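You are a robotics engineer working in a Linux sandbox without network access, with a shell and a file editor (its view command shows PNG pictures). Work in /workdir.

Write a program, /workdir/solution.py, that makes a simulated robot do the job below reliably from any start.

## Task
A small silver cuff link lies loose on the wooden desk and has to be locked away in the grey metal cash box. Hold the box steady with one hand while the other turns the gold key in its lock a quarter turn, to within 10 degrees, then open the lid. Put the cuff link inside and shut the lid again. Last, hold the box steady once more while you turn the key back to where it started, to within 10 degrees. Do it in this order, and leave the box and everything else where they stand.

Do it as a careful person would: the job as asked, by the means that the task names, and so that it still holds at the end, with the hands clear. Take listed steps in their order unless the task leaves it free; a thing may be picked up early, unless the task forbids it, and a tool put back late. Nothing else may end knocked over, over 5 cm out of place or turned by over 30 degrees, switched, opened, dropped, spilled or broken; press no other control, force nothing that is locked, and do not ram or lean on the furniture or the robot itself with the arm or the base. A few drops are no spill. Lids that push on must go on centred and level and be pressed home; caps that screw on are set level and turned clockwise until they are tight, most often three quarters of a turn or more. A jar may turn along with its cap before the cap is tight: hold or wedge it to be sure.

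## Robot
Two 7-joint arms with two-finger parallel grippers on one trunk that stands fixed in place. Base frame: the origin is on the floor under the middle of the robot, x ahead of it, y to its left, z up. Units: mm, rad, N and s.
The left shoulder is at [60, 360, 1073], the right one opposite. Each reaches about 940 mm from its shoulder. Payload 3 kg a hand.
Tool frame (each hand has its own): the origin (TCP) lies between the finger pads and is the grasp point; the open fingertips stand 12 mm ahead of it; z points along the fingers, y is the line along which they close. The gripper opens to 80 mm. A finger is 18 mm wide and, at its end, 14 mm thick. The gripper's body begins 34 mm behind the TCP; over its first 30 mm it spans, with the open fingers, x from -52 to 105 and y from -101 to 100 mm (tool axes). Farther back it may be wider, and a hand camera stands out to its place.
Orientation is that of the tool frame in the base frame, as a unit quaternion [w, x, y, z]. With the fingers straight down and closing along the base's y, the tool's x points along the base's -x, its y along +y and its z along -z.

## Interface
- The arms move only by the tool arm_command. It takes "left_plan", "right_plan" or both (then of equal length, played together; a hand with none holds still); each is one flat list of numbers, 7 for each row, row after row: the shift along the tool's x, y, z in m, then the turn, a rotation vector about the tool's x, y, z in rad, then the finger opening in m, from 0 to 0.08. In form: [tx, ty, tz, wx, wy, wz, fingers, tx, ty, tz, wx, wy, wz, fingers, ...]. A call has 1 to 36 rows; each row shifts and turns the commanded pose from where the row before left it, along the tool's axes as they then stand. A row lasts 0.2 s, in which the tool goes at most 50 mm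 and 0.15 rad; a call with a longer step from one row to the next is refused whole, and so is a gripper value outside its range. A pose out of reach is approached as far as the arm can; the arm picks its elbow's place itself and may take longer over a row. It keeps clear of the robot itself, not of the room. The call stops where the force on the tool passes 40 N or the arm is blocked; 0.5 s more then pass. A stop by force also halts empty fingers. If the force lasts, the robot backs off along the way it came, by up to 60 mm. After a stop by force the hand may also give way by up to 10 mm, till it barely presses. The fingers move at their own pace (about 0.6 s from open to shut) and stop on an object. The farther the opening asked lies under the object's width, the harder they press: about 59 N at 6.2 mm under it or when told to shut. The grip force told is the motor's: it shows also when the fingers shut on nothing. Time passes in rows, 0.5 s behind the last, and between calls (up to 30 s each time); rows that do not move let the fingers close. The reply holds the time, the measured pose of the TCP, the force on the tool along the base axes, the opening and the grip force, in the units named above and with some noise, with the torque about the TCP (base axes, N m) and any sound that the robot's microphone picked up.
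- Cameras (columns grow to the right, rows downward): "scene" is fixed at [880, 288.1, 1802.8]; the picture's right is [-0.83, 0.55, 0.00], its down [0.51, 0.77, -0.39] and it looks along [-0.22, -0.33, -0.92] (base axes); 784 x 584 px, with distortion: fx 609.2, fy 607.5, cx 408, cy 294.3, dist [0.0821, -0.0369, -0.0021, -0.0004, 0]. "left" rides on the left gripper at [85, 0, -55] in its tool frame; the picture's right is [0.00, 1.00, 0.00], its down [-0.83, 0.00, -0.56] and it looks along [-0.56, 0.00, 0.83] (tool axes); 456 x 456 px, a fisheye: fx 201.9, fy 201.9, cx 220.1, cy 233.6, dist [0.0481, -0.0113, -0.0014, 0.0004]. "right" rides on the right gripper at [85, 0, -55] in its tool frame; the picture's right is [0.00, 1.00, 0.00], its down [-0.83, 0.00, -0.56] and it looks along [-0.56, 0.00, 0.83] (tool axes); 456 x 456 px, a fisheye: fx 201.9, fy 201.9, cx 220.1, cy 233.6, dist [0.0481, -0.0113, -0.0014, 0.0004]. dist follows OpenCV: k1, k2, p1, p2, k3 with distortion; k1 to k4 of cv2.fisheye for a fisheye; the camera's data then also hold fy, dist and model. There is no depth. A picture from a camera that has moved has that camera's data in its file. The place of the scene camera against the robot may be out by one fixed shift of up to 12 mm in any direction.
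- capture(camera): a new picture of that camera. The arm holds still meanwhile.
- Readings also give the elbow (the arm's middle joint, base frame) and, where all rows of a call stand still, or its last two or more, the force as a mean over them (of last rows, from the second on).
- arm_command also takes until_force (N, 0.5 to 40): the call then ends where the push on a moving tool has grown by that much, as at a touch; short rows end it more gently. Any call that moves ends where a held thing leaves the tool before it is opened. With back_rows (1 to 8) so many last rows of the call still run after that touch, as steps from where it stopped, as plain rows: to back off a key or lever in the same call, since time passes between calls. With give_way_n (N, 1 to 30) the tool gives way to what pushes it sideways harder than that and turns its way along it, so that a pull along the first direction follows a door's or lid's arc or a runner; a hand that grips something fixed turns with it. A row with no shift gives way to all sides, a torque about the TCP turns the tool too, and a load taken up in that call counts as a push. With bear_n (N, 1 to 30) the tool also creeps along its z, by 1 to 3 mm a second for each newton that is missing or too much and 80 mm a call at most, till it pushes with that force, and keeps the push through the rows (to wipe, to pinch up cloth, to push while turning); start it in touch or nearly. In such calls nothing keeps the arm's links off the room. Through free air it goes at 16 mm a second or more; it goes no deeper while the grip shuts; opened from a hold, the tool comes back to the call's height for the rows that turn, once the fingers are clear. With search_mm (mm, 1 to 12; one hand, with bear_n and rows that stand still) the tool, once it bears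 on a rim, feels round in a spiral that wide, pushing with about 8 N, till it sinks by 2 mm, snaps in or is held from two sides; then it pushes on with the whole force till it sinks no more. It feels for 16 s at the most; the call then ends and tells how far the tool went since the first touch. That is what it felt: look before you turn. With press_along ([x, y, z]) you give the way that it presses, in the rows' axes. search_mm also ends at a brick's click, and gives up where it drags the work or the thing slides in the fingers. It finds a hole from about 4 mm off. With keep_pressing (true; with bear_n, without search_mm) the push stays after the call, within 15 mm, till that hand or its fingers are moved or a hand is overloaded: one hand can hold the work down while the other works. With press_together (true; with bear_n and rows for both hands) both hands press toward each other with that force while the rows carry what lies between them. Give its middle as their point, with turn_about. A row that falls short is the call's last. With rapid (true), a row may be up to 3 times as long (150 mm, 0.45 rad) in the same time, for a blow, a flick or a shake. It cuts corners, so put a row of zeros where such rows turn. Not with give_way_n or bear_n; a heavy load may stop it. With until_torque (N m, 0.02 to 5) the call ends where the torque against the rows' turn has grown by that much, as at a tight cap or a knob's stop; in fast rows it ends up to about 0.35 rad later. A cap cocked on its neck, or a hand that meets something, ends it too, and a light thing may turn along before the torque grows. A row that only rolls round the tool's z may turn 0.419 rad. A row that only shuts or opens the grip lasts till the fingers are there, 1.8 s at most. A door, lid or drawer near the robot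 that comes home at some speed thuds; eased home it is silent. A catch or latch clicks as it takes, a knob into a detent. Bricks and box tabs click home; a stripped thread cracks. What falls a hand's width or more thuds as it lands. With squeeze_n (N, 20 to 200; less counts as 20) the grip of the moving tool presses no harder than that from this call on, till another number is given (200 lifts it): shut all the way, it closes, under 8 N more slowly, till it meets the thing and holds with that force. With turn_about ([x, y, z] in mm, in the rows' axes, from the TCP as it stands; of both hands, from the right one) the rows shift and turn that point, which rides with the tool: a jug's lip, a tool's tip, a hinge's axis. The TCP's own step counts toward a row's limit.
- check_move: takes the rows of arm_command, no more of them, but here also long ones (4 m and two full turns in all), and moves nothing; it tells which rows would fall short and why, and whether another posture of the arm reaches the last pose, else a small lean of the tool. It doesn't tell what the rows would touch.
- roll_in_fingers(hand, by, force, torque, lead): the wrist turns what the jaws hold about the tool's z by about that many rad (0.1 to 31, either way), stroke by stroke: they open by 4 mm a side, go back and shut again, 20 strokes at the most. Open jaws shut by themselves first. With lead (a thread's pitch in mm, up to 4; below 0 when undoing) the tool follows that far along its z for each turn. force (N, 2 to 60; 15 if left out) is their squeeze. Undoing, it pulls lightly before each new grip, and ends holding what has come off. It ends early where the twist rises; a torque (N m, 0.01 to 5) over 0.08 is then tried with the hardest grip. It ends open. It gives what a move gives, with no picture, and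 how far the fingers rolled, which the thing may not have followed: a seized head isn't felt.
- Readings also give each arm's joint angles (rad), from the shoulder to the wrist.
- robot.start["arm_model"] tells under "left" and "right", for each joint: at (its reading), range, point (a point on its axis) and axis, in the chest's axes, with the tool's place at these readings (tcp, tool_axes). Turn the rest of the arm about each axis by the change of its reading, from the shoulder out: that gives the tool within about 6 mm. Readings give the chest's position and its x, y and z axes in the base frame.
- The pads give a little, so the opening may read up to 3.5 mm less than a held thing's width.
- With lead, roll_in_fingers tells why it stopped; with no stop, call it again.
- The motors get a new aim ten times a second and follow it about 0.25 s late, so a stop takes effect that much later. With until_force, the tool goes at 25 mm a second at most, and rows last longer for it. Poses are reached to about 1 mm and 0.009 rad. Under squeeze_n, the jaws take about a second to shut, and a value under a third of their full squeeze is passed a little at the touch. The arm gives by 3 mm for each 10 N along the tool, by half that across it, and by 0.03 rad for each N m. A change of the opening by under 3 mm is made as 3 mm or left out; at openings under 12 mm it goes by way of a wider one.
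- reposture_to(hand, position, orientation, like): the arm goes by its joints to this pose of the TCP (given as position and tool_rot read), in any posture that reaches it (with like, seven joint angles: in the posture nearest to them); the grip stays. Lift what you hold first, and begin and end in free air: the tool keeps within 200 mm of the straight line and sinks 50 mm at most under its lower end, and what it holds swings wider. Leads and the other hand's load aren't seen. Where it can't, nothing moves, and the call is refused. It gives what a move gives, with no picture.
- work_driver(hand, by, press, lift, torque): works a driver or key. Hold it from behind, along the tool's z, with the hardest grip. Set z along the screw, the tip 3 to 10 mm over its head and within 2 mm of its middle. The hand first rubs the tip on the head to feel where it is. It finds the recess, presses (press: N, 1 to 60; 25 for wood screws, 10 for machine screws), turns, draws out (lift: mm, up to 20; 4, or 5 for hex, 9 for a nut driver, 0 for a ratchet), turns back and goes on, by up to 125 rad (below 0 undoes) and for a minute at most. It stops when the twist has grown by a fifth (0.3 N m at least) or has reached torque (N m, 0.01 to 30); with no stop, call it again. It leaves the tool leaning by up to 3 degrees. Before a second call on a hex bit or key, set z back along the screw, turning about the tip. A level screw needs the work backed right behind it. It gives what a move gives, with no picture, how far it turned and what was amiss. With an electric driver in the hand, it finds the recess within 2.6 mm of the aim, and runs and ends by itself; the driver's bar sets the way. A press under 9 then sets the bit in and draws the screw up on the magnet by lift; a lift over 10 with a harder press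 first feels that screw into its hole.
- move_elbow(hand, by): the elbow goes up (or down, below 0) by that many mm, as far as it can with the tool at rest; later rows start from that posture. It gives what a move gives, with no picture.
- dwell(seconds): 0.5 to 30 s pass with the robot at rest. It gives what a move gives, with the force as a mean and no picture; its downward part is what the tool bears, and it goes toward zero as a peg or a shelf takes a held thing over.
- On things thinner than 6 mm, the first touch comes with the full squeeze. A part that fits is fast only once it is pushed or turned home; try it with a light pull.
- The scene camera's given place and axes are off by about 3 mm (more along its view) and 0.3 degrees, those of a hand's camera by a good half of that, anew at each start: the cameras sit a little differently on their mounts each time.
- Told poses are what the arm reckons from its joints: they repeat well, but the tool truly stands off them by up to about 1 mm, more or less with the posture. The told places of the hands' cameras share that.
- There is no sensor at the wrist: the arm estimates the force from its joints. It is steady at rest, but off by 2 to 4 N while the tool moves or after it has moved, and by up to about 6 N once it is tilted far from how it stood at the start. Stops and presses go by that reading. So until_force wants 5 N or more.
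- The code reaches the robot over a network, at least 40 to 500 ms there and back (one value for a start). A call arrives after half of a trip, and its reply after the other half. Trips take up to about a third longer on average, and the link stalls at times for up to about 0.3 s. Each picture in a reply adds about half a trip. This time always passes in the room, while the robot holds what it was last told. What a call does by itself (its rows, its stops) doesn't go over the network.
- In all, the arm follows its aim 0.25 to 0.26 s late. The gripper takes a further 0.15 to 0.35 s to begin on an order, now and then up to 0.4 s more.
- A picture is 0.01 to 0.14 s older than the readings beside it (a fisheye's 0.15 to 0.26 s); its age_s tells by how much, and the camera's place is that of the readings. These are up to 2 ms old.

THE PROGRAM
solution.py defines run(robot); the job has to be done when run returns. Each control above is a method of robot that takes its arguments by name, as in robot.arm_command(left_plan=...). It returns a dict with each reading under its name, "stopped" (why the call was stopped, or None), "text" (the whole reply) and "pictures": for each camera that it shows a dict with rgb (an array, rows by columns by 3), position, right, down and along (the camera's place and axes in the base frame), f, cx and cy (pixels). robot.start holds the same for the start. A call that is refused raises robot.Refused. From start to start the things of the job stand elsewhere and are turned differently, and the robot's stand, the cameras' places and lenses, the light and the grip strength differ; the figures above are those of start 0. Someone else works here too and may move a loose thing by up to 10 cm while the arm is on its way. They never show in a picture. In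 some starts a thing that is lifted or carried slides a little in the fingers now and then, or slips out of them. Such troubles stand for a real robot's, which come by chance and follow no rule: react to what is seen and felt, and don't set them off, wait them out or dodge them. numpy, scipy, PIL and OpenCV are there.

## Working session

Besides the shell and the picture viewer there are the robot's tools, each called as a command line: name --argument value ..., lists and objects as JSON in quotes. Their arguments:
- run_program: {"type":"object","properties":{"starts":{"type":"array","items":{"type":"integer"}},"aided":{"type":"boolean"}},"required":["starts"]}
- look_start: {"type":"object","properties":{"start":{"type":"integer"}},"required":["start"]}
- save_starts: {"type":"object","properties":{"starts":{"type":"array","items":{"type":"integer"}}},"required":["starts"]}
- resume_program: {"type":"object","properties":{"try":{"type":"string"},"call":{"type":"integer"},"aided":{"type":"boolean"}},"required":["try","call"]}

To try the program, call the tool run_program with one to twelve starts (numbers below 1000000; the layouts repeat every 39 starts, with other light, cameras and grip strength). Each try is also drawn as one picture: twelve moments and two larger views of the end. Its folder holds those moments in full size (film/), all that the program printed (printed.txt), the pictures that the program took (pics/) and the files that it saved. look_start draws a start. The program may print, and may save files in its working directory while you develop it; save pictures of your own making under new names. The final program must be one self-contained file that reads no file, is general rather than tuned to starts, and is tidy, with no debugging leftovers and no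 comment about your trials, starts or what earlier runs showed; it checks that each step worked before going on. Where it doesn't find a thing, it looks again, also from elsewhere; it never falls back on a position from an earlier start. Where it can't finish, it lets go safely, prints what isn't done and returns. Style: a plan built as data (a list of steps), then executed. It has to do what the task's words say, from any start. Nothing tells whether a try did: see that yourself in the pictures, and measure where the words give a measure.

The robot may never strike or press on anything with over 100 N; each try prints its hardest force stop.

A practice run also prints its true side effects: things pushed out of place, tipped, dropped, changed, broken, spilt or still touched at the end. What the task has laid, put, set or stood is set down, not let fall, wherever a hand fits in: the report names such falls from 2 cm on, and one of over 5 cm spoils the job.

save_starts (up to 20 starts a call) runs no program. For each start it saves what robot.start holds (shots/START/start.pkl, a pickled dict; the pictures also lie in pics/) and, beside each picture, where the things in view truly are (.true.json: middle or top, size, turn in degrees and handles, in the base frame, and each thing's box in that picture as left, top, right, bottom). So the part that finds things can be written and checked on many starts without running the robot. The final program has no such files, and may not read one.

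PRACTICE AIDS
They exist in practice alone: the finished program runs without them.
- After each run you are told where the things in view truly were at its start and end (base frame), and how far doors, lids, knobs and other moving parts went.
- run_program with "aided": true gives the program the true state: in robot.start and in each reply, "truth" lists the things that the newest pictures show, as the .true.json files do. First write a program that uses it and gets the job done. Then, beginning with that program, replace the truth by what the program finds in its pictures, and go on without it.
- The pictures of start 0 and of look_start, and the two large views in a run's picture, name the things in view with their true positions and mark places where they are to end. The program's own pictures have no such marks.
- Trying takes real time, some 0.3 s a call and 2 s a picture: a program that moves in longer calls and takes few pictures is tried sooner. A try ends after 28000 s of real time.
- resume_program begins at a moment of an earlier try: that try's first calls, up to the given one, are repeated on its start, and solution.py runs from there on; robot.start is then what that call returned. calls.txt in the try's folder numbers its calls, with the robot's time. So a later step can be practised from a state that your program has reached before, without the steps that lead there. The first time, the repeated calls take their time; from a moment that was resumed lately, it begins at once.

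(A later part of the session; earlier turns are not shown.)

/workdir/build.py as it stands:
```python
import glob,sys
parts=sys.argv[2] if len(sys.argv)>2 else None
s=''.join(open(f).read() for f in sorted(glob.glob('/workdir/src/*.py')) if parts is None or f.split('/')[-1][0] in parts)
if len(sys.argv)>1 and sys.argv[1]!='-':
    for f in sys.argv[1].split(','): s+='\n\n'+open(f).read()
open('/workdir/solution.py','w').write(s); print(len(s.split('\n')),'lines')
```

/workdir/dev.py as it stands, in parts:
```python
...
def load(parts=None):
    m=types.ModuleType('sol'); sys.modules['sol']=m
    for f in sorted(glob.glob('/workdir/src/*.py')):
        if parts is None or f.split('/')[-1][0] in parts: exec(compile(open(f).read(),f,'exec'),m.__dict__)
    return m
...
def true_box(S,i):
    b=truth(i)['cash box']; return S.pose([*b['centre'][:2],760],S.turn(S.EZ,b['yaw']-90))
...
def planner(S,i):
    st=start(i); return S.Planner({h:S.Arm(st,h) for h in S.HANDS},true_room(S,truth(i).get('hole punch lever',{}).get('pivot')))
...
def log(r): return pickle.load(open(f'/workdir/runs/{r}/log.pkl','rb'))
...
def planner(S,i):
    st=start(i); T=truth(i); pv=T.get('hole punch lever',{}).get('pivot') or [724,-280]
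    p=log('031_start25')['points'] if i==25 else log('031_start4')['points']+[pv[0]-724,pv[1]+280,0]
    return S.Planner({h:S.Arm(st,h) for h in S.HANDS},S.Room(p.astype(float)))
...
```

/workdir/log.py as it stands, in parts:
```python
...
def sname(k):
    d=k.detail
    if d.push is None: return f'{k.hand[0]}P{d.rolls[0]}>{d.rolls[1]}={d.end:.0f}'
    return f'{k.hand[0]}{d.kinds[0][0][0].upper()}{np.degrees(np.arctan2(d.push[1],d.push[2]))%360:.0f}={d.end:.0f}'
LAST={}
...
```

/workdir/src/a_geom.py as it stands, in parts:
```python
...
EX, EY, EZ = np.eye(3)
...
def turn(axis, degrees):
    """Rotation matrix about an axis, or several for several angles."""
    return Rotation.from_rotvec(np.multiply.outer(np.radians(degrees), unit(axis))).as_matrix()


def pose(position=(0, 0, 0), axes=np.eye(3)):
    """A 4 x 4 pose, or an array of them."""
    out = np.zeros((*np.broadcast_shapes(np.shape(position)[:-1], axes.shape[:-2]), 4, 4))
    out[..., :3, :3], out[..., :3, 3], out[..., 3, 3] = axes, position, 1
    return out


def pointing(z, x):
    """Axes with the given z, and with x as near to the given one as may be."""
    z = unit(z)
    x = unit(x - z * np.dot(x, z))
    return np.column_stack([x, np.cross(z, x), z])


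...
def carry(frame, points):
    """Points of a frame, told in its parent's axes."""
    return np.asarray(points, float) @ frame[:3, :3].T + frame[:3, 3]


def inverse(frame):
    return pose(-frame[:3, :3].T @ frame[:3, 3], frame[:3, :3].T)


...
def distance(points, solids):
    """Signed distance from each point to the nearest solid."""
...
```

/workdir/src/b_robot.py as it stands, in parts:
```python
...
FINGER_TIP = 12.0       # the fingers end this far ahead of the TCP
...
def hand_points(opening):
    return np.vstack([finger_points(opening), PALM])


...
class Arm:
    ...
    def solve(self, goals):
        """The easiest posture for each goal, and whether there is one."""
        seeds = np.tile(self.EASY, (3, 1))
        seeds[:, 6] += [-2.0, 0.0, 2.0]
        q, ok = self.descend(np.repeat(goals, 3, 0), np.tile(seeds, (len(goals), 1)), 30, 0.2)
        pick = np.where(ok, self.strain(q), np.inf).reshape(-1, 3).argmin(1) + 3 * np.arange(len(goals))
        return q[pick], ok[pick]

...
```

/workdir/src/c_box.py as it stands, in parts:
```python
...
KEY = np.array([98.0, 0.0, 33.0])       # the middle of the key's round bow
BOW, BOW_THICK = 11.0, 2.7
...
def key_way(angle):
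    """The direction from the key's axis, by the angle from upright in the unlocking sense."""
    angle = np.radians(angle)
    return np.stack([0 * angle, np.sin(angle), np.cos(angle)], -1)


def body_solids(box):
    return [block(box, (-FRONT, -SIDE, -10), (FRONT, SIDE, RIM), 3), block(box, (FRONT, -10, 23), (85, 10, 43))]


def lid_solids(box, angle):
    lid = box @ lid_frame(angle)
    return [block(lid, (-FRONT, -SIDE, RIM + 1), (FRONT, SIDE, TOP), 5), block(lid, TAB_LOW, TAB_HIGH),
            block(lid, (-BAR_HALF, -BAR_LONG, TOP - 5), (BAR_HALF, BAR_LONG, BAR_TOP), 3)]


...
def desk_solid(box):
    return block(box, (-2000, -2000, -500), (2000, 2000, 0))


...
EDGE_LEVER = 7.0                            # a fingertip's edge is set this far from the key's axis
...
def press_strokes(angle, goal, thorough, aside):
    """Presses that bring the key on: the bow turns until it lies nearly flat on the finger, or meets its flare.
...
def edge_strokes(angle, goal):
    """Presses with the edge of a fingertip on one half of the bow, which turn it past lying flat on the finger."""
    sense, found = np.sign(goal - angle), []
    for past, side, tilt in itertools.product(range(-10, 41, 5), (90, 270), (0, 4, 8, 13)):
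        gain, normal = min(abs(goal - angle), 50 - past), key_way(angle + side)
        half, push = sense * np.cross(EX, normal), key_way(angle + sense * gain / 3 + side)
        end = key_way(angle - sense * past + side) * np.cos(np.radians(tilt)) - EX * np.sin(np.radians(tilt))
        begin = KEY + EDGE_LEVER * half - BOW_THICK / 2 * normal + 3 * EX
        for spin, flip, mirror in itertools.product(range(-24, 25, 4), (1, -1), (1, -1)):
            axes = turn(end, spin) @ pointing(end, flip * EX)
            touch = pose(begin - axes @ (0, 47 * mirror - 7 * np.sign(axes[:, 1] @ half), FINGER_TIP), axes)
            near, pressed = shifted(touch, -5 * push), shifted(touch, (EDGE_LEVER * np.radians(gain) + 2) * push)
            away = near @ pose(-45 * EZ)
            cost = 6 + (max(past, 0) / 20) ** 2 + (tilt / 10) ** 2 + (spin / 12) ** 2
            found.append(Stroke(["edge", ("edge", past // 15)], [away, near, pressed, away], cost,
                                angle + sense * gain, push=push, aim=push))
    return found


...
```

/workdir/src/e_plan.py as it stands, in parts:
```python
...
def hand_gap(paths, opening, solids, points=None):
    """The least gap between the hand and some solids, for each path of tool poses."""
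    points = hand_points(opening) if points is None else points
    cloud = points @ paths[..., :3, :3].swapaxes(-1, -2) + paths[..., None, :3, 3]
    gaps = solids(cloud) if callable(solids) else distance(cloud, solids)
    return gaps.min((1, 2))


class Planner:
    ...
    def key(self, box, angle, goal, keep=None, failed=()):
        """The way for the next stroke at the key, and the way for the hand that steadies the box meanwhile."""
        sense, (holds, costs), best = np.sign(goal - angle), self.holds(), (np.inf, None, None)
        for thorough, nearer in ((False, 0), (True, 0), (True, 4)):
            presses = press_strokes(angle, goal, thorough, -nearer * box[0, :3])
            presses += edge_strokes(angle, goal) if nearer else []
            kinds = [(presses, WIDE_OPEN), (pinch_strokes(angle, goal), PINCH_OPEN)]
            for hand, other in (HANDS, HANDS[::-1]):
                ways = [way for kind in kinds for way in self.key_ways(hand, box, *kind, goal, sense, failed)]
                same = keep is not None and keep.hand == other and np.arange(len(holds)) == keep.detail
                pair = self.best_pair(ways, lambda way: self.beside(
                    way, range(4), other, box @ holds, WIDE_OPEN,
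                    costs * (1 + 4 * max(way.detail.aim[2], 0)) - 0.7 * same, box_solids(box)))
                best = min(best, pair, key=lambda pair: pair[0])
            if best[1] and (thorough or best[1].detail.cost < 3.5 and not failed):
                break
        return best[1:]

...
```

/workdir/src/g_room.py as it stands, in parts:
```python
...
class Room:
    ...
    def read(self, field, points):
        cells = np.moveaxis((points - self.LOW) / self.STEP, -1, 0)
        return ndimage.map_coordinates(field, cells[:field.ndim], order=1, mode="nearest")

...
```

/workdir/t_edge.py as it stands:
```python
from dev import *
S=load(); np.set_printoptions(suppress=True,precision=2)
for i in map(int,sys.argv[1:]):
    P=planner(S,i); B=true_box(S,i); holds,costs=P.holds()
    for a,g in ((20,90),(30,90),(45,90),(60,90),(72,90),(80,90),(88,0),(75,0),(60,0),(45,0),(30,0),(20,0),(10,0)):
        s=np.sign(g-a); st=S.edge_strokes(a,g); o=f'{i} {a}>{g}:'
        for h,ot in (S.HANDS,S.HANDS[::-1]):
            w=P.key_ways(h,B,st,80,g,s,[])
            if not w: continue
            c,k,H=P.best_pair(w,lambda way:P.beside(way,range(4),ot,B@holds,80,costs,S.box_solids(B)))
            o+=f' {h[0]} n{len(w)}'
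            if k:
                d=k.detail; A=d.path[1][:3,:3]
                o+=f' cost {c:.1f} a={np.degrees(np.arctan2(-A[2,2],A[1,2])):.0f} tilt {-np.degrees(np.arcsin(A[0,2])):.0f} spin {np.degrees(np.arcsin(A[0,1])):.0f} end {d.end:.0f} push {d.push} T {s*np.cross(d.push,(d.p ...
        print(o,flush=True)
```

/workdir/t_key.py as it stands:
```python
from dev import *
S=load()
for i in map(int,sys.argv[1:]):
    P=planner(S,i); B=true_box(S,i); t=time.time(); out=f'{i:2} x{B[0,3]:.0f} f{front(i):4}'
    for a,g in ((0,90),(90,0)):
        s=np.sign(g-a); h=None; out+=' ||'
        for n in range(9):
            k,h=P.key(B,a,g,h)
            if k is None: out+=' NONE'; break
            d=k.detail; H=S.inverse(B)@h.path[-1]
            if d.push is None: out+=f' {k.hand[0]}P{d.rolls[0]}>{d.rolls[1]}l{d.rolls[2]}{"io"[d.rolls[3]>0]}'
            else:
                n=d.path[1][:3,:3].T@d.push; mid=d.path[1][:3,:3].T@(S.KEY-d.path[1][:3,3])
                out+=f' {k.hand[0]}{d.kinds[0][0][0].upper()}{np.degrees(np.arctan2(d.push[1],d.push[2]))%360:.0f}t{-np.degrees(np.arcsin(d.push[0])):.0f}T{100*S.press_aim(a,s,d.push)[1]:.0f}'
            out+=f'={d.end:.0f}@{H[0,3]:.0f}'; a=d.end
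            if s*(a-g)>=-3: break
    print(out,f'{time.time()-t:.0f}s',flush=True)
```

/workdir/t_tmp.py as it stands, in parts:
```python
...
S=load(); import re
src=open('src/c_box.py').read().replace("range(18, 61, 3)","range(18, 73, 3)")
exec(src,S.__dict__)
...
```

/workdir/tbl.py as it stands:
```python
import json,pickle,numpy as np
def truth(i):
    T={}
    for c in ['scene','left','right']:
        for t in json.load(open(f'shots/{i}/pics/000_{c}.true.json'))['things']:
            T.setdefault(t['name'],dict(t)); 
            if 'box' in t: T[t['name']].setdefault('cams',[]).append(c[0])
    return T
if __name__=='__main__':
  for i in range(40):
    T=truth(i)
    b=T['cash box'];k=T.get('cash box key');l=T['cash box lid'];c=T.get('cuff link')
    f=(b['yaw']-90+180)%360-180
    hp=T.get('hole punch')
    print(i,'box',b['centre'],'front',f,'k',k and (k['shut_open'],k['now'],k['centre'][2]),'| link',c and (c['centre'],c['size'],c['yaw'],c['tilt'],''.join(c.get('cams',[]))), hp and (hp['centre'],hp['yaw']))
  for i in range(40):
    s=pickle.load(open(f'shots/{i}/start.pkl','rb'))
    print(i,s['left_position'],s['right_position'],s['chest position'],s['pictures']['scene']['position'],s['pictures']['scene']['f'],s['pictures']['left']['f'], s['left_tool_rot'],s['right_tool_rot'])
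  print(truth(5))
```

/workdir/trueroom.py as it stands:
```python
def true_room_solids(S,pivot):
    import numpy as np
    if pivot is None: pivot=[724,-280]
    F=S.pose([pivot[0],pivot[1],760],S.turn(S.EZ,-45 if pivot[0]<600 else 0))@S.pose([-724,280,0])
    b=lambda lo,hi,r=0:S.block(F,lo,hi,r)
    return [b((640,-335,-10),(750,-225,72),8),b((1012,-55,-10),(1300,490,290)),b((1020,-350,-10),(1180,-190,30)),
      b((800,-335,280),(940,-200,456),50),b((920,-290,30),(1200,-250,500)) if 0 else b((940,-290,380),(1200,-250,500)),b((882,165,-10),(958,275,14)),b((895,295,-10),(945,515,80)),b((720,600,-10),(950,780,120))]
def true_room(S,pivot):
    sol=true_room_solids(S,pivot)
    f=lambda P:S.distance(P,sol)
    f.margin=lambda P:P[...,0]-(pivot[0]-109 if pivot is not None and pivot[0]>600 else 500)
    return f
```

```bash
cd /workdir; cat > t_edge2.py <<'E'
from dev import *
S=load(); np.set_printoptions(suppress=True,precision=1,linewidth=200); globals().update({k:v for k,v in S.__dict__.items() if k[0]!='_' and k not in('load','start','log')})
here=np.eye(4); sol=body_solids(here)+lid_solids(here,0)+[desk_solid(here)]
for i in map(int,sys.argv[1:]):
    P=planner(S,i); B=true_box(S,i); arm=P.arms['right']
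    for lat,depth in ((14,5),(-14,5)):
        print(i,'lateral',lat,' rows a, cols tilt -4..16: best gap(spin,flip)')
        for a in range(25,76,5):
            row=[]
            for tilt in (-4,0,3,6,9,12,16):
                end=key_way(a+90)*np.cos(np.radians(tilt))-EX*np.sin(np.radians(tilt)); T=[]; I=[]
                for spin,flip in itertools.product(range(-40,41,4),(1,-1)):
                    A=turn(end,spin)@pointing(end,flip*EX); m=-np.sign(A[2,1])
                    T.append(pose(KEY+4*EX+lat*key_way(a)+depth*end-A@(0,47*m,12),A)); I.append((spin,flip))
                T=np.array(T); g=hand_gap(T[:,None],80,sol); q,ok=arm.solve(B@T); g=np.where(ok,g,-99); k=g.argmax()
                row.append('     -     ' if g[k]<-98 else '%3.0f(%3d,%2d)'%(g[k],*I[k]))
            print(a,*row,flush=True)
E
timeout 550 python3 t_edge2.py 10
```

```text
10 lateral 14  rows a, cols tilt -4..16: best gap(spin,flip)
25  -9(-20, 1)  -5(-16, 1)  -2( -8, 1)   2( -8, 1)   3( -8, 1)   4(-12, 1) -11(-28,-1)
30  -7(-12, 1)  -5(-20, 1)  -1(-16, 1)   2(-16, 1)   3(-12, 1)   4(-12, 1)  -8(-32, 1)
35  -6(-20, 1)  -3(-16, 1)  -0(-16, 1)   2(-16, 1)   3(-16, 1)   4(-16, 1)  -7(-36, 1)
40  -6(-24, 1)  -2(-20, 1)   0(-20, 1)   3(-20, 1)   3(-16, 1)   4(-24, 1)  -6(-40, 1)
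45  -2(-16, 1)  -0(-12, 1)   0(-20, 1)   3(-20, 1)   4(-24, 1)   4(-28, 1)      -     
50  -2(-16, 1)   1(-16, 1)   2(-16, 1)   3(-12, 1)   4(-28, 1)   1(-36, 1)      -     
55  -2(-16, 1)  -0(-16, 1)   2(-12, 1)   2(-20, 1)  -0(-32, 1)      -           -     
60  -2( -8, 1)  -1( -8, 1)  -7(-20, 1)  -8(-32, 1)      -           -           -     
65  -2( -8, 1) -14(-20, 1) -14(-36, 1) -15(-40, 1)      -           -           -     
70 -14(-16, 1) -14(-32, 1) -15(-40, 1)      -           -           -           -     
75 -13(-36, 1)      -           -           -           -           -           -     
10 lateral -14  rows a, cols tilt -4..16: best gap(spin,flip)
25 -12(-12, 1) -12( -8, 1) -10(  4,-1)  -9(  4,-1)  -9(  0,-1) -10(-12, 1) -23(-32,-1)
30 -12(-16, 1) -11(-20,-1)  -9(  0,-1)  -5(  4,-1)  -5(  0,-1) -12(-16, 1) -12(-28, 1)
35 -11(  0, 1)  -9(  0, 1)  -6(  0,-1)  -3(  0,-1)  -6( -4,-1) -12(-32, 1) -12(-32, 1)
40 -11(  0, 1)  -9(  0, 1)  -6(  0, 1)  -1(  0,-1)  -6( -8,-1) -11(-36, 1) -12(-40, 1)
45 -12( -4, 1)  -9( -4, 1)  -4( -4,-1)  -1( -4,-1)  -6(-12, 1) -12(-40, 1) -14(-40,-1)
50 -10( -4, 1)  -7(  0, 1)  -4( -4, 1)  -1( -4, 1)  -7(-16, 1) -11(-28, 1)      -     
55  -9( -8, 1)  -5( -8, 1)  -3( -4, 1)  -7(-12, 1) -14(-24, 1) -14(-36, 1)      -     
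60  -8(-12, 1)  -3( -8, 1)  -2( -8, 1) -14(-24, 1) -15(-32, 1)      -           -     
65  -6( -8, 1)  -2( -8, 1) -13(-16, 1) -14(-28, 1) -13(-40, 1)      -           -     
70  -4( -8, 1) -13(-40, 1) -14(-28, 1) -14(-40, 1)      -           -           -     
75 -11(-12, 1) -12(-24, 1) -12(-36, 1)      -           -           -           -     
```

```bash
cd /workdir; python3 - <<'E'
p='src/c_box.py'; s=open(p).read()
s=s.replace('''        begin = KEY + EDGE_LEVER * half - BOW_THICK / 2 * normal + 3 * EX
        for spin, flip, mirror in itertools.product(range(-24, 25, 4), (1, -1), (1, -1)):
            axes = turn(end, spin) @ pointing(end, flip * EX)
            touch = pose(begin - axes @ (0, 47 * mirror - 7 * np.sign(axes[:, 1] @ half), FINGER_TIP), axes)
''','''        begin = KEY + EDGE_LEVER * half - BOW_THICK / 2 * normal
        for spin, flip, mirror, out in itertools.product(range(-24, 25, 4), (1, -1), (1, -1), (3, 6, 9)):
            axes = turn(end, spin) @ pointing(end, flip * EX)
            edge = (-flip * out, 47 * mirror - 7 * np.sign(axes[:, 1] @ half), FINGER_TIP)
            touch = pose(begin - axes @ edge, axes)
''').replace("(tilt / 10) ** 2 + (spin / 12) ** 2","(tilt / 10) ** 2 + (spin / 12) ** 2 + (out / 7) ** 2").replace("(90, 270), (0, 4, 8, 13)):\n        gain,","(90, 270), range(0, 13, 3)):\n        gain,")
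open(p,'w').write(s)
p='src/e_plan.py'; s=open(p).read()
s=s.replace('''            presses += edge_strokes(angle, goal) if nearer else []
''','''            presses += edge_strokes(angle, goal) + press_strokes(angle, goal, True, 4 * EX) if nearer else []
''')
open(p,'w').write(s)
E
(timeout 560 python3 t_edge.py 5 > v/e5.txt &  (timeout 200 python3 t_edge.py 10 > v/e10.txt; timeout 350 python3 t_key.py 10 >> v/e10.txt) & wait); cat v/e5.txt v/e10.txt
```

```text
5 20>90: r n146 cost 12.6 a=30 tilt 9 spin -0 end 80 push [ 0.    0.77 -0.64] T 13 106 hold [0. 0.]
5 30>90: r n249 cost 12.1 a=35 tilt 9 spin 0 end 85 push [ 0.    0.66 -0.75] T 13 105 hold [0. 0.]
5 45>90: r n250 cost 12.3 a=35 tilt 9 spin 0 end 85 push [ 0.    0.52 -0.85] T 13 100 hold [0. 0.]
5 60>90: r n250 cost 13.3 a=40 tilt 6 spin 4 end 90 push [ 0.    0.34 -0.94] T 14 95 hold [ 0. 40.]
5 72>90: r n238 cost 14.2 a=52 tilt 3 spin -8 end 90 push [ 0.    0.21 -0.98] T 98 14 hold [ 0. 60.]
5 80>90: r n131 cost 15.7 a=50 tilt 3 spin -8 end 90 push [ 0.    0.12 -0.99] T 91 14 hold [ 0. 60.]
5 88>0:
5 75>0:
5 60>0: r n4 cost 13.5 a=50 tilt 6 spin 0 end 0 push [ 0.    0.77 -0.64] T -79 13 hold [ 0. 40.]
5 45>0: r n31 cost 11.9 a=40 tilt 12 spin 0 end 0 push [ 0.    0.87 -0.5 ] T -79 13 hold [ 0. 20.]
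5 30>0: r n37 cost 12.0 a=40 tilt 9 spin 0 end 0 push [ 0.    0.94 -0.34] T -75 14 hold [ 0. 20.]
5 20>0: r n38 cost 12.5 a=35 tilt 12 spin 4 end 0 push [ 0.    0.97 -0.23] T -73 14 hold [ 0. 20.]
5 10>0: r n38 cost 13.5 a=35 tilt 12 spin 4 end 0 push [ 0.    0.99 -0.12] T -68 13 hold [ 0. 20.]
10 20>90: r n13 cost 14.8 a=30 tilt 6 spin 4 end 80 push [ 0.    0.77 -0.64] T 14 106 hold [ 0. 20.]
10 30>90: r n27 cost 14.7 a=30 tilt 6 spin 4 end 80 push [ 0.    0.69 -0.73] T 14 103 hold [ 0. 20.]
10 45>90: r n31 cost 15.0 a=30 tilt 6 spin 4 end 80 push [ 0.    0.55 -0.84] T 14 97 hold [ 0. 20.]
10 60>90: r n34 cost 16.5 a=35 tilt 6 spin -8 end 85 push [ 0.    0.37 -0.93] T 91 14 hold [ 0. 60.]
10 72>90: r n20 cost 16.9 a=52 tilt 0 spin 12 end 90 push [ 0.    0.21 -0.98] T 15 97 hold [-25.  60.]
10 80>90:
10 88>0:
10 75>0:
10 60>0:
10 45>0:
10 30>0:
10 20>0:
10 10>0:
10 x713 f  -7 || rE123t6T28=24@0 rE134t-0T37=84@0 rE176t-0T40=90@-25 || rE126t6T27=46@0 NONE 94s
```

```bash
cd /workdir; cat > t_edge3.py <<'E'
from dev import *
S=load(); np.set_printoptions(suppress=True,precision=1,linewidth=200); globals().update({k:v for k,v in S.__dict__.items() if k[0]!='_' and k not in('load','start','log')})
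here=np.eye(4); sol=body_solids(here)+lid_solids(here,0)+[desk_solid(here)]
for i in map(int,sys.argv[1:]):
    P=planner(S,i); B=true_box(S,i); arm=P.arms['right']
    for out in (6,10):
        print(i,'out',out,' rows a, cols tilt: best gap(spin,flip) what')
        for a in range(30,66,5):
            row=[]
            for tilt in (-3,0,2,4,6,8):
                end=key_way(a+90)*np.cos(np.radians(tilt))-EX*np.sin(np.radians(tilt)); T=[]; I=[]
                for spin,flip in itertools.product(range(-24,25,3),(1,-1)):
                    A=turn(end,spin)@pointing(end,flip*EX); m=-np.sign(A[2,1])
                    T.append(pose(KEY+out*EX-13*key_way(a)+5*end-A@(0,47*m,12),A)); I.append((spin,flip))
                T=np.array(T); g=hand_gap(T[:,None],80,sol); q,ok=arm.solve(B@T); g=np.where(ok,g,-99); k=g.argmax()
                pts=hand_points(80); d=distance(carry(T[k],pts),sol); 
                row.append('        -        ' if g[k]<-98 else '%3.0f(%3d,%2d)x%3.0f z%4.0f'%(g[k],*I[k],*pts[d.argmin()][[0,2]]))
            print(a,*row,flush=True)
E
timeout 550 python3 t_edge3.py 10
```

```text
10 out 6  rows a, cols tilt: best gap(spin,flip) what
30 -11(-18, 1)x-52 z -43 -11(  0,-1)x 92 z -45  -9(  3, 1)x-32 z -85  -5(  3,-1)x 32 z -85  -2(  3,-1)x 32 z -85  -2(  3,-1)x-20 z -44
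35 -11(  0, 1)x-32 z -85  -9(  0, 1)x-32 z -85  -6(  0,-1)x 32 z -85  -4(  0,-1)x 92 z -45  -2(  3,-1)x 32 z -85  -1(  0,-1)x 92 z -45
40 -10( -3, 1)x-32 z -85  -7( -3, 1)x-52 z -43  -6(  0, 1)x-32 z -85  -3(  0,-1)x 32 z -85   1(  0,-1)x 32 z -85  -1( -3,-1)x 92 z -45
45 -11( -6, 1)x-32 z -85  -7( -6, 1)x-52 z -43  -4( -3, 1)x-32 z -85  -1( -3,-1)x 92 z -45   1( -3,-1)x 92 z -45  -4( -9,-1)x 92 z -45
50  -7(  0, 1)x-32 z -85  -6(  3, 1)x-26 z -62  -3( -6, 1)x-52 z -43  -1( -3, 1)x-32 z -85   1( -6,-1)x 92 z -45  -7(-15, 1)x -9 z  12
55  -7( -9, 1)x-52 z -43  -3( -6, 1)x-17 z -34  -2( -6, 1)x-17 z -34  -1( -6, 1)x-17 z -34  -6(-12, 1)x -9 z  12 -13(-21, 1)x -9 z  12
60  -6( -9, 1)x-52 z -43  -3( -6, 1)x-32 z -85  -0( -6, 1)x-17 z -34 -12(-15, 1)x -9 z  12 -14(-21, 1)x -9 z  12         -        
65  -4( -6, 1)x-26 z -62  -2( -9, 1)x -9 z  12 -12(-15, 1)x -9 z   4 -14(-24, 1)x -9 z   4         -                 -        
10 out 10  rows a, cols tilt: best gap(spin,flip) what
30 -11(-18, 1)x-52 z -43  -8(  3,-1)x 32 z -85  -5(  3,-1)x 92 z -45  -3(  3,-1)x 92 z -45  -2(  3,-1)x 92 z -45  -9( -3,-1)x 92 z -45
35 -10(  0, 1)x-32 z -85  -8(  0,-1)x 92 z -45  -5(  3,-1)x 32 z -85  -1(  3,-1)x 32 z -85   2(  3,-1)x 92 z -45  -8( -6,-1)x 92 z -45
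40  -9( -3, 1)x-52 z -43  -5(  0,-1)x 32 z -85  -3(  0,-1)x 92 z -45  -1(  0,-1)x 92 z -45   1(  0,-1)x 92 z -45  -7( -9, 1)x-52 z -43
45  -8( -3, 1)x-32 z -85  -5(  0, 1)x-32 z -85  -2(  0,-1)x 32 z -85   1(  0,-1)x 32 z -85  -3( -6,-1)x 92 z -45  -6(-12, 1)x-52 z -43
50  -6(  3, 1)x-32 z -85  -4( -3, 1)x-32 z -85  -1( -3,-1)x 92 z -45   1( -3,-1)x 92 z -45  -4(-12, 1)x-52 z -43  -7(-18, 1)x -9 z  12
55  -5( -6, 1)x-52 z -43  -2( -3, 1)x-32 z -85   1( -3,-1)x 92 z -45  -2( -9, 1)x-52 z -43 -10(-18, 1)x -9 z  12 -14(-24, 1)x -9 z  12
60  -4( -6, 1)x-52 z -43  -1( -6, 1)x-52 z -43  -3(-12, 1)x -9 z  12 -12(-18, 1)x -9 z  12 -15(-24, 1)x -9 z  12         -        
65  -2( -3, 1)x-52 z -43  -3(-12, 1)x-52 z -43 -13(-18, 1)x -9 z   4         -                 -                 -        
```

```bash
cd /workdir; python3 - <<'E'
s=open('log.py').read()
s=s.replace("{d.kinds[0][0][0].upper()}","{chr(71) if d.kinds[0]==\"edge\" else d.kinds[0][0][0].upper()}")
open('log.py','w').write(s)
E
python3 build.py log.py; python3 -c "import ast;ast.parse(open('/workdir/solution.py').read())"
```

```text
1849 lines
```

run_program --starts '[44,234473,157040]' --aided true

```text
start 44: the program ran to its end; ended at 771 s after 479 calls; force stops 1, the hardest at 40 N; side effects: none; picture: runs/039_start44/film.png
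truly, at the start (base frame, mm): cash box middle [741.0, 14.0, 787.0], turned 65.0 degrees; cash box key middle [829.0, -27.0, 793.0], turned to 0.0 degrees (shut 0.0, open 90.0); cash box lid middle [743.0, 13.0, 837.0], turned to -0.0 degrees (shut 0.0, open 105.0); cuff link middle [659.0, 454.0, 768.0], turned 103.0 degrees; hole punch lever middle [685.0, -280.0, 818.0], turned to -0.0 degrees (shut 0.0, open 16.0); hole punch middle [695.0, -280.0, 779.0], turned -90.0 degrees
truly, at the end (base frame, mm): cash box middle [744.0, 16.0, 787.0], turned 69.0 degrees; cash box key middle [835.0, -19.0, 793.0], turned to 34.5 degrees (shut 0.0, open 90.0); cash box lid middle [746.0, 15.0, 837.0], turned to -0.0 degrees (shut 0.0, open 105.0); cuff link middle [737.0, -17.0, 773.0], turned 75.0 degrees; hole punch lever middle [685.0, -280.0, 818.0], turned to -0.0 degrees (shut 0.0, open 16.0)
truly, parts that move: cash box key turns from 0 (shut) to 90 (open) degrees: 0 at the start, 0 to 87.6 on the way, 34.5 at the end; cash box lid turns from 0 (shut) to 105 (open) degrees: -0 at the start, -0 to 105 on the way, -0 at the end; hole punch lever turns from 0 (shut) to 16 (open) degrees: -0 at the start, -0 to -0 on the way, -0 at the end; adding machine plus key slides from 0 (shut) to 4 (open) mm: -0 at the start, -0 to -0 on the way, -0 at the end; adding machine minus key slides from 0 (shut) to 4 (open) mm: -0 at the start, -0 to -0 on the way, -0 at the end; adding machine times key slides from 0 (shut) to 4 (open) mm: -0 at the start, -0 to -0 on the way, -0 at the end; adding machine three key slides from 0 (shut) to 4 (open) mm: -0 at the start, -0 to -0 on the way, -0 at the end; adding machine clear key slides from 0 (shut) to 4 (open) mm: -0 at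 the start, -0 to -0 on the way, -0 at the end
L5 67@-3,-6 16|L5 12@305,-97 10|L3 60@-3,0 2|kNone/0 s0.34|Trying to find the key: it found no way there; nothing moved
k0/0|h|rE129=30|k51/54(-1,4,-0)|rB201=94|k90/88 s0.49|[308s]|rH105 l|w8|lid105/105.0(5,1,0)|top94|L1 45@5,2|w16|in1|w8|lid0/-0.0|[439s]|k89/88|h|rE143=62|k54/56|rE124=44|k34/37|rG113=0|k32/34|Trying to turn the key back: no arm reaches the key
Trying to turn the key back: no arm reaches the key
Trying to turn the key back: no arm reaches the key
Trying to turn the key back: no arm reaches the key
[771s]|Not done: turn the key back; clear the hands

start 234473: the program ran to its end; ended at 1065 s after 537 calls; force stops 1, the hardest at 43 N; side effects: none; picture: runs/039_start234473/film.png
truly, at the start (base frame, mm): cash box middle [741.0, 14.0, 787.0], turned 65.0 degrees; cash box key middle [829.0, -27.0, 793.0], turned to 0.0 degrees (shut 0.0, open 90.0); cash box lid middle [743.0, 13.0, 837.0], turned to -0.0 degrees (shut 0.0, open 105.0); cuff link middle [659.0, 454.0, 768.0], turned 103.0 degrees; hole punch lever middle [685.0, -280.0, 818.0], turned to -0.0 degrees (shut 0.0, open 16.0); hole punch middle [695.0, -280.0, 779.0], turned -90.0 degrees
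truly, at the end (base frame, mm): cash box middle [738.0, 15.0, 787.0], turned 71.0 degrees; cash box key middle [831.0, -17.0, 793.0], turned to 39.6 degrees (shut 0.0, open 90.0); cash box lid middle [740.0, 14.0, 837.0], turned to -0.0 degrees (shut 0.0, open 105.0); cuff link middle [721.0, -52.0, 773.0], turned 81.0 degrees; hole punch lever middle [685.0, -280.0, 818.0], turned to -0.0 degrees (shut 0.0, open 16.0)
truly, parts that move: cash box key turns from 0 (shut) to 90 (open) degrees: 0 at the start, 0 to 90 on the way, 39.6 at the end; cash box lid turns from 0 (shut) to 105 (open) degrees: -0 at the start, -0 to 105 on the way, -0 at the end; hole punch lever turns from 0 (shut) to 16 (open) degrees: -0 at the start, -0 to -0 on the way, -0 at the end; adding machine plus key slides from 0 (shut) to 4 (open) mm: -0 at the start, -0 to -0 on the way, -0 at the end; adding machine minus key slides from 0 (shut) to 4 (open) mm: -0 at the start, -0 to -0 on the way, -0 at the end; adding machine times key slides from 0 (shut) to 4 (open) mm: -0 at the start, -0 to -0 on the way, -0 at the end; adding machine three key slides from 0 (shut) to 4 (open) mm: -0 at the start, -0 to -0 on the way, -0 at the end; adding machine clear key slides from 0 (shut) to 4 (open) mm: -0 at the start, -0 to -0 on the way, -0 at the end
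L5 61@-4,-5 13|L5 10@246,-88 9|L3 56@-3,0 2|kNone/0 s0.27|k0/0|h|rE129=30|k46/46 s0.49|rG149=86|k45/47|rG147=80|k45/47|rG150=90|k89/90|[539s]|rH105 l|w8|lid105/105.0(3,1,0)|top94|L1 44@4,2|w17|in1|w8|lid0/-0.0|[694s]|k88/90|h|rE145=65|k58/58|rE128=47|k40/42|rG117=0|k40/40 s0.48|Trying to turn the key back: no arm reaches the key
Trying to turn the key back: no arm reaches the key
Trying to turn the key back: no arm reaches the key
Trying to turn the key back: no arm reaches the key
[1065s]|Not done: turn the key back; clear the hands

start 157040: the program ran to its end; ended at 551 s after 330 calls; force stops 1, the hardest at 54 N; side effects: none; picture: runs/039_start157040/film.png
truly, at the start (base frame, mm): cash box middle [840.0, 38.0, 786.0], turned -135.0 degrees; cash box key middle [772.0, 108.0, 793.0], turned to 0.0 degrees (shut 0.0, open 90.0); cash box lid middle [838.0, 40.0, 836.0], turned to -0.0 degrees (shut 0.0, open 105.0); cuff link middle [638.0, 160.0, 768.0], turned 124.0 degrees; hole punch lever middle [685.0, -230.0, 818.0], turned to -0.0 degrees (shut 0.0, open 16.0); hole punch middle [695.0, -230.0, 779.0], turned -90.0 degrees
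truly, at the end (base frame, mm): cash box middle [842.0, 39.0, 787.0], turned -136.0 degrees; cash box key middle [775.0, 110.0, 793.0], turned to 0.0 degrees (shut 0.0, open 90.0); cash box lid middle [841.0, 41.0, 836.0], turned to -0.0 degrees (shut 0.0, open 105.0); hole punch lever middle [685.0, -230.0, 818.0], turned to -0.0 degrees (shut 0.0, open 16.0)
truly, parts that move: cash box key turns from 0 (shut) to 90 (open) degrees: 0 at the start, 0 to 90 on the way, 0 at the end; cash box lid turns from 0 (shut) to 105 (open) degrees: -0 at the start, -0 to 70.9 on the way, -0 at the end; hole punch lever turns from 0 (shut) to 16 (open) degrees: -0 at the start, -0 to -0 on the way, -0 at the end; top drawer slides from 0 (shut) to 315 (open) mm: 0 at the start, 0 to 0 on the way, 0 at the end; slides drawer slides from 0 (shut) to 150 (open) mm: 0 at the start, 0 to 0 on the way, 0 at the end; blocks drawer slides from 0 (shut) to 150 (open) mm: 0 at the start, 0 to 0 on the way, 0 at the end; thread drawer slides from 0 (shut) to 150 (open) mm: 0 at the start, 0 to 0 on the way, 0 at the end; old cards drawer slides from 0 (shut) to 150 (open) mm: 0 at the start, 0 to 0 on the way, 0 at the end
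L5 43@-4,0 15|L5 31@-1,-5 12|L3 38@-0,-0|k0/0|h|lP-5>30=30|w3|k28/28|lB148=49|k79/80|lP-30>-10=99|w20|k89/90|[293s]|rK69 l|lid69/70.9|top94|L1|Trying to put the cuff link in the box: the cuff link has gone from its place
L3 55@-0,2|top94|L1 36@-2,0|w17|in0|Trying to put the cuff link in the box: the cuff link is not to be seen in the box
in1|lid0/-0.0|[432s]|k90/90|h|lP30>-30=30|w2|k0/0|[551s]|The cuff link is locked away.
```

```bash
cd /workdir; python3 - <<'E'
from dev import *
S=load(); np.set_printoptions(suppress=True,precision=1)
from scipy.spatial.transform import Rotation as Ro
for r in ('039_start157040','039_start44','039_start234473'):
    print(r)
    for n,e in enumerate(log(r)['trace'],1):
        if e.get('stopped') and 'limit' in e['stopped'] or (e.get('stopped') and 'force' in e['stopped'] and 'grown' not in e['stopped']): print(' ',n,e['hand'],e['who'],e['stopped'][:70],e['left_contact_force'],e['right_contact_force'])
def tips(r,which):
    T=[e for e in log(r)['trace'] if 'left_position' in e]; groups=[]; box=None; key=None
    tool=lambda e,h:S.pose(e[h+'_position'],Ro.from_quat(np.roll(e[h+'_tool_rot'],-1)).as_matrix())
    for n,e in enumerate(T):
        tt={t['name']:t for t in e.get('truth',[])}
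        if 'cash box' in tt: b=tt['cash box']; box=S.pose([*b['centre'][:2],760],S.turn(S.EZ,b['yaw']-90))
        key=tt.get('cash box key',{}).get('now',key); e['B']=box; e['key']=key
        if 'press' in e['who'] or 'pinch' in e['who']:
            if not groups or groups[-1][-1]!=n-1: groups.append([])
            groups[-1].append(n)
    for k in which:
        E=[T[n] for n in groups[k]]; kh=E[-1]['hand']; E=[e for e in E if e['hand']==kh]; z=np.array(E[1][kh+'_contact_force']); print(r,k)
        for e in E[1:-1]:
            M=S.inverse(e['B'])@tool(e,kh); m=-np.sign(M[2,1]); pad,back=(S.carry(M,(0,y*m,12))-S.KEY for y in(40,54)); w=S.key_way(e['key']); nn=S.key_way(e['key']+90)
            print('   F',((z-np.array(e[kh+'_contact_force']))@e['B'][:3,:3]).round(),'key',e['key'],'pad x,r,n',np.array([pad[0],pad@w,pad@nn]),'back',np.array([back[0],back@w,back@nn]),(e.get('stopped') or '')[:12])
tips('039_start44',[-1]); tips('039_start234473',[1,3,-1])
E
```

```text
039_start157040
  74 right ['move', 'nudge', 'steady', 'turn_key'] stopped in row 8 (right hand): the force on the tool changed by as muc [-1.9, 0.3, 0.5] [-0.2, -2.1, 2.3]
  130 left ['move', 'nudge', 'press', 'turn_key'] stopped in row 1 (left hand): the force on the tool passed its limit a [-2.2, -0.4, 0.6] [-2.6, -4.4, 4.4]
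  286 right ['move', 'nudge', 'steady', 'turn_key'] stopped in row 8 (right hand): the force on the tool changed by as muc [0.6, 0.2, -0.9] [-0.3, -1.8, 0.0]
039_start44
  100 left ['move', 'nudge', 'steady', 'turn_key'] stopped in row 8 (left hand): the force on the tool changed by as much [1.2, -0.5, 1.5] [-1.6, -1.0, 1.3]
  306 left ['move', 'nudge', 'steady', 'turn_key'] stopped in row 8 (left hand): the force on the tool changed by as much [0.1, -1.0, 1.1] [-1.7, -0.1, 0.8]
  394 right ['move', 'nudge', 'press', 'turn_key'] stopped in row 1 (right hand): the force on the tool passed its limit  [-1.0, 0.1, 2.2] [-3.8, -3.5, 0.3]
039_start234473
  86 left ['move', 'nudge', 'steady', 'turn_key'] stopped in row 7 (left hand): the force on the tool changed by as much [-0.7, 0.3, 1.7] [-0.8, -0.3, -0.2]
  120 right ['move', 'nudge', 'press', 'turn_key'] stopped in row 1 (right hand): the force on the tool passed its limit  [-2.4, 3.9, 5.5] [-3.9, -2.0, 6.8]
  375 left ['move', 'nudge', 'steady', 'turn_key'] stopped in row 7 (left hand): the force on the tool changed by as much [0.0, 0.4, 1.7] [2.1, -1.6, -0.2]
039_start44 -1
   F [0. 0. 0.] key 36.6 pad x,r,n [ 4.8 -8.1 -2.7] back [  4.7 -22.1  -3.3] 
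   F [ 1.  4. -2.] key 36.5 pad x,r,n [ 5.9 -7.7 -2.1] back [  5.8 -21.7  -2.8] 
   F [ 3.  8. -3.] key 36.5 pad x,r,n [ 6.3 -7.8 -1.8] back [  6.3 -21.7  -2.6] 
   F [ 1. 13. -5.] key 36.5 pad x,r,n [ 6.9 -7.2 -1.7] back [  6.9 -21.2  -2.6] 
   F [ 3. 18. -9.] key 36.4 pad x,r,n [ 7.3 -6.6 -1.2] back [  7.3 -20.6  -2.2] 
   F [ 1. 22. -8.] key 35.8 pad x,r,n [ 6.6 -6.3 -1.2] back [  6.6 -20.2  -2.4] 
   F [  4.  22. -10.] key 35.0 pad x,r,n [ 7.4 -5.8 -2.1] back [  7.2 -19.7  -3.5] 
   F [  3.  22. -14.] key 34.9 pad x,r,n [ 7. -5. -1.] back [  6.8 -18.9  -2.5] 
   F [ -1.  26. -13.] key 34.6 pad x,r,n [ 6.7 -4.5 -1.4] back [  6.4 -18.4  -2.9] 
   F [ -1.  23. -12.] key 34.6 pad x,r,n [ 6.8 -4.6 -1.9] back [  6.4 -18.5  -3.4] 
   F [-6. 12. -7.] key 34.6 pad x,r,n [ 6.7 -4.7 -2. ] back [  6.3 -18.6  -3.3] 
   F [-4.  5. -4.] key 34.6 pad x,r,n [ 5.  -5.4 -2.5] back [  4.7 -19.4  -3.7] 
   F [-2.  2. -1.] key 34.6 pad x,r,n [ 4.7 -5.3 -2.6] back [  4.3 -19.3  -3.8] 
   F [-1.  3. -1.] key 34.6 pad x,r,n [ 4.  -5.8 -2.8] back [  3.6 -19.8  -3.9] 
   F [-2.  2. -0.] key 34.5 pad x,r,n [ 3.2 -6.4 -3.1] back [  2.8 -20.4  -4.3] 
   F [ 1.  3. -1.] key 34.5 pad x,r,n [ 3.7 -7.  -2.6] back [  3.2 -20.9  -3.7] 
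   F [ 1. -1.  1.] key 34.5 pad x,r,n [ 4.6 -8.5 -4.7] back [  4.2 -22.5  -5.8] 
039_start234473 1
   F [0. 0. 0.] key 46.4 pad x,r,n [ 5.2 22.5 -5.4] back [ 5.2  8.8 -2.9] 
   F [-0.  0. -3.] key 46.4 pad x,r,n [ 5.7 22.1 -4.1] back [ 5.7  8.3 -1.6] 
   F [ 0.  3. -5.] key 46.4 pad x,r,n [ 5.8 22.1 -3.1] back [ 5.7  8.4 -0.6] 
   F [ 3.  5. -7.] key 46.5 pad x,r,n [ 5.6 22.  -2. ] back [5.4 8.2 0.4] 
   F [  2.   6. -10.] key 46.5 pad x,r,n [ 5.4 21.7 -1.2] back [5.3 7.9 1.2] 
   F [  2.   8. -12.] key 46.5 pad x,r,n [ 5.4 21.5 -0.4] back [5.3 7.7 1.9] 
   F [  3.   9. -14.] key 46.6 pad x,r,n [ 5.2 21.4 -0. ] back [5.1 7.6 2.3] 
   F [ -2.   2. -15.] key 46.6 pad x,r,n [ 4.5 24.2  4.4] back [ 4.5 10.4  6.9] 
   F [ -2.   2. -13.] key 46.7 pad x,r,n [ 4.1 25.4  8. ] back [ 4.1 11.6 10.5] 
   F [-2. -0. -7.] key 46.7 pad x,r,n [ 4.9 26.4  8.5] back [ 4.8 12.6 11.1] 
   F [-1. -0. -5.] key 46.7 pad x,r,n [ 4.7 26.7  8.2] back [ 4.6 13.  10.9] 
   F [-2. -0. -2.] key 46.7 pad x,r,n [ 4.6 27.5  7.8] back [ 4.5 13.7 10.5] 
   F [ 0.  0. -2.] key 46.7 pad x,r,n [ 4.7 27.4  8. ] back [ 4.6 13.6 10.6] 
   F [ 1. -2. -0.] key 46.7 pad x,r,n [ 4.2 27.7  6. ] back [ 4.1 14.   8.7] 
039_start234473 3
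   F [0. 0. 0.] key 46.8 pad x,r,n [ 5.8 23.4 -1.9] back [ 7.9  9.6 -2.4] 
   F [-2.  2. -2.] key 46.8 pad x,r,n [ 5.8 23.3 -0.6] back [ 7.8  9.4 -1.2] 
   F [ 1.  4. -6.] key 46.8 pad x,r,n [ 6.2 23.4  0.1] back [ 8.2  9.6 -0.6] 
   F [  4.   8. -10.] key 46.8 pad x,r,n [ 6.3 23.4  0.4] back [ 8.3  9.5 -0.4] 
   F [ -0.   6. -12.] key 46.8 pad x,r,n [ 6.2 23.2  0.4] back [ 8.2  9.4 -0.3] 
   F [  3.  10. -14.] key 46.9 pad x,r,n [ 6.2 23.3  0.9] back [8.1 9.4 0.1] 
   F [  3.  12. -17.] key 47.1 pad x,r,n [ 6.3 23.2  1.1] back [8.2 9.4 0.2] 
   F [ -0.  10. -19.] key 55.5 pad x,r,n [ 6.4 23.   0.1] back [8.3 9.2 1.3] 
   F [  1.  12. -21.] key 59.2 pad x,r,n [ 6.3 23.2 -0.7] back [8.3 9.5 1.4] 
   F [  1.  13. -20.] key 78.5 pad x,r,n [ 6.2 22.2 -5.4] back [8.2 9.9 1. ] 
   F [  2.  14. -21.] key 90.0 pad x,r,n [ 6.4 20.8 -8.1] back [ 8.3 10.   0.7] 
   F [  1.  15. -24.] key 90.0 pad x,r,n [ 6.2 20.8 -7.7] back [ 8.2 10.   1. ] 
   F [  4.  18. -27.] key 90.0 pad x,r,n [ 6.3 20.9 -7.4] back [ 8.2 10.1  1.2] 
   F [ -1.  17. -29.] key 90.0 pad x,r,n [ 6.3 20.8 -7.2] back [ 8.3 10.   1.4] 
   F [  4.  21. -31.] key 90.0 pad x,r,n [ 5.9 20.9 -7. ] back [ 7.9 10.   1.6] 
   F [ -1.  17. -32.] key 90.0 pad x,r,n [ 6.  20.8 -6.8] back [ 8.  10.   1.8] 
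   F [  2.  20. -33.] key 90.0 pad x,r,n [ 6.  21.  -6.7] back [ 8.  10.1  1.9] 
   F [ -3.  13. -28.] key 90.0 pad x,r,n [ 6.  21.2 -7.3] back [ 8.  10.4  1.4] 
   F [ -4.   9. -22.] key 90.0 pad x,r,n [ 5.9 21.1 -8. ] back [ 8.  10.4  0.8] 
   F [ -7.   3. -18.] key 90.0 pad x,r,n [ 5.8 21.  -8.6] back [ 8.  10.4  0.3] 
   F [ -5.   3. -13.] key 90.0 pad x,r,n [ 5.8 21.  -9.3] back [ 7.9 10.4 -0.4] 
   F [-4.  2. -8.] key 90.0 pad x,r,n [ 5.9 20.9 -9.9] back [ 8.  10.4 -0.9] 
   F [-4. -0. -5.] key 90.0 pad x,r,n [  5.8  20.9 -10.3] back [ 7.9 10.4 -1.3] 
   F [-3. -1. -3.] key 90.0 pad x,r,n [  4.7  20.7 -10.6] back [ 6.7 10.3 -1.6] 
039_start234473 -1
   F [0. 0. 0.] key 41.9 pad x,r,n [ 5.  -7.4 -2.9] back [  5.  -21.4  -2.6] 
   F [-0.  3. -2.] key 41.6 pad x,r,n [ 5.  -7.3 -2.2] back [  5.  -21.3  -2.1] 
   F [ 2.  9. -5.] key 41.6 pad x,r,n [ 5.8 -7.  -2.2] back [  5.8 -21.   -2.1] 
   F [ 2. 12. -6.] key 41.6 pad x,r,n [ 6.1 -6.9 -2. ] back [  6.  -20.9  -2. ] 
   F [ 4. 16. -8.] key 41.5 pad x,r,n [ 6.2 -6.8 -1.7] back [  6.2 -20.8  -1.8] 
   F [  3.  20. -10.] key 41.1 pad x,r,n [ 6.9 -5.9 -1.1] back [  6.9 -19.9  -1.4] 
   F [  2.  22. -11.] key 40.5 pad x,r,n [ 6.  -5.2 -0.8] back [  5.9 -19.2  -1.3] 
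   F [  0.  24. -12.] key 39.9 pad x,r,n [ 5.7 -5.6 -1.6] back [  5.6 -19.6  -2.3] 
   F [  0.  23. -14.] key 39.9 pad x,r,n [ 6.2 -5.1 -1.6] back [  5.9 -19.1  -2.3] 
   F [  1.  25. -15.] key 39.8 pad x,r,n [ 6.4 -4.7 -0.9] back [  6.1 -18.7  -1.6] 
   F [  2.  27. -16.] key 39.7 pad x,r,n [ 6.4 -4.6 -0.9] back [  5.9 -18.6  -1.7] 
   F [ -7.  15. -10.] key 39.7 pad x,r,n [ 6.4 -4.6 -0.8] back [  6.1 -18.6  -1.4] 
   F [-5. 10. -8.] key 39.7 pad x,r,n [ 5.8 -4.7 -1.4] back [  5.5 -18.7  -1.9] 
   F [-4.  4. -4.] key 39.6 pad x,r,n [ 4.1 -5.3 -1.3] back [  3.7 -19.3  -1.7] 
   F [-1.  4. -3.] key 39.6 pad x,r,n [ 3.6 -5.5 -1.5] back [  3.1 -19.5  -1.9] 
   F [-1.  1. -0.] key 39.6 pad x,r,n [ 2.9 -5.7 -2.1] back [  2.5 -19.7  -2.4] 
   F [-0. -1.  1.] key 39.6 pad x,r,n [ 1.9 -5.8 -2.8] back [  1.5 -19.7  -3.1] 
```

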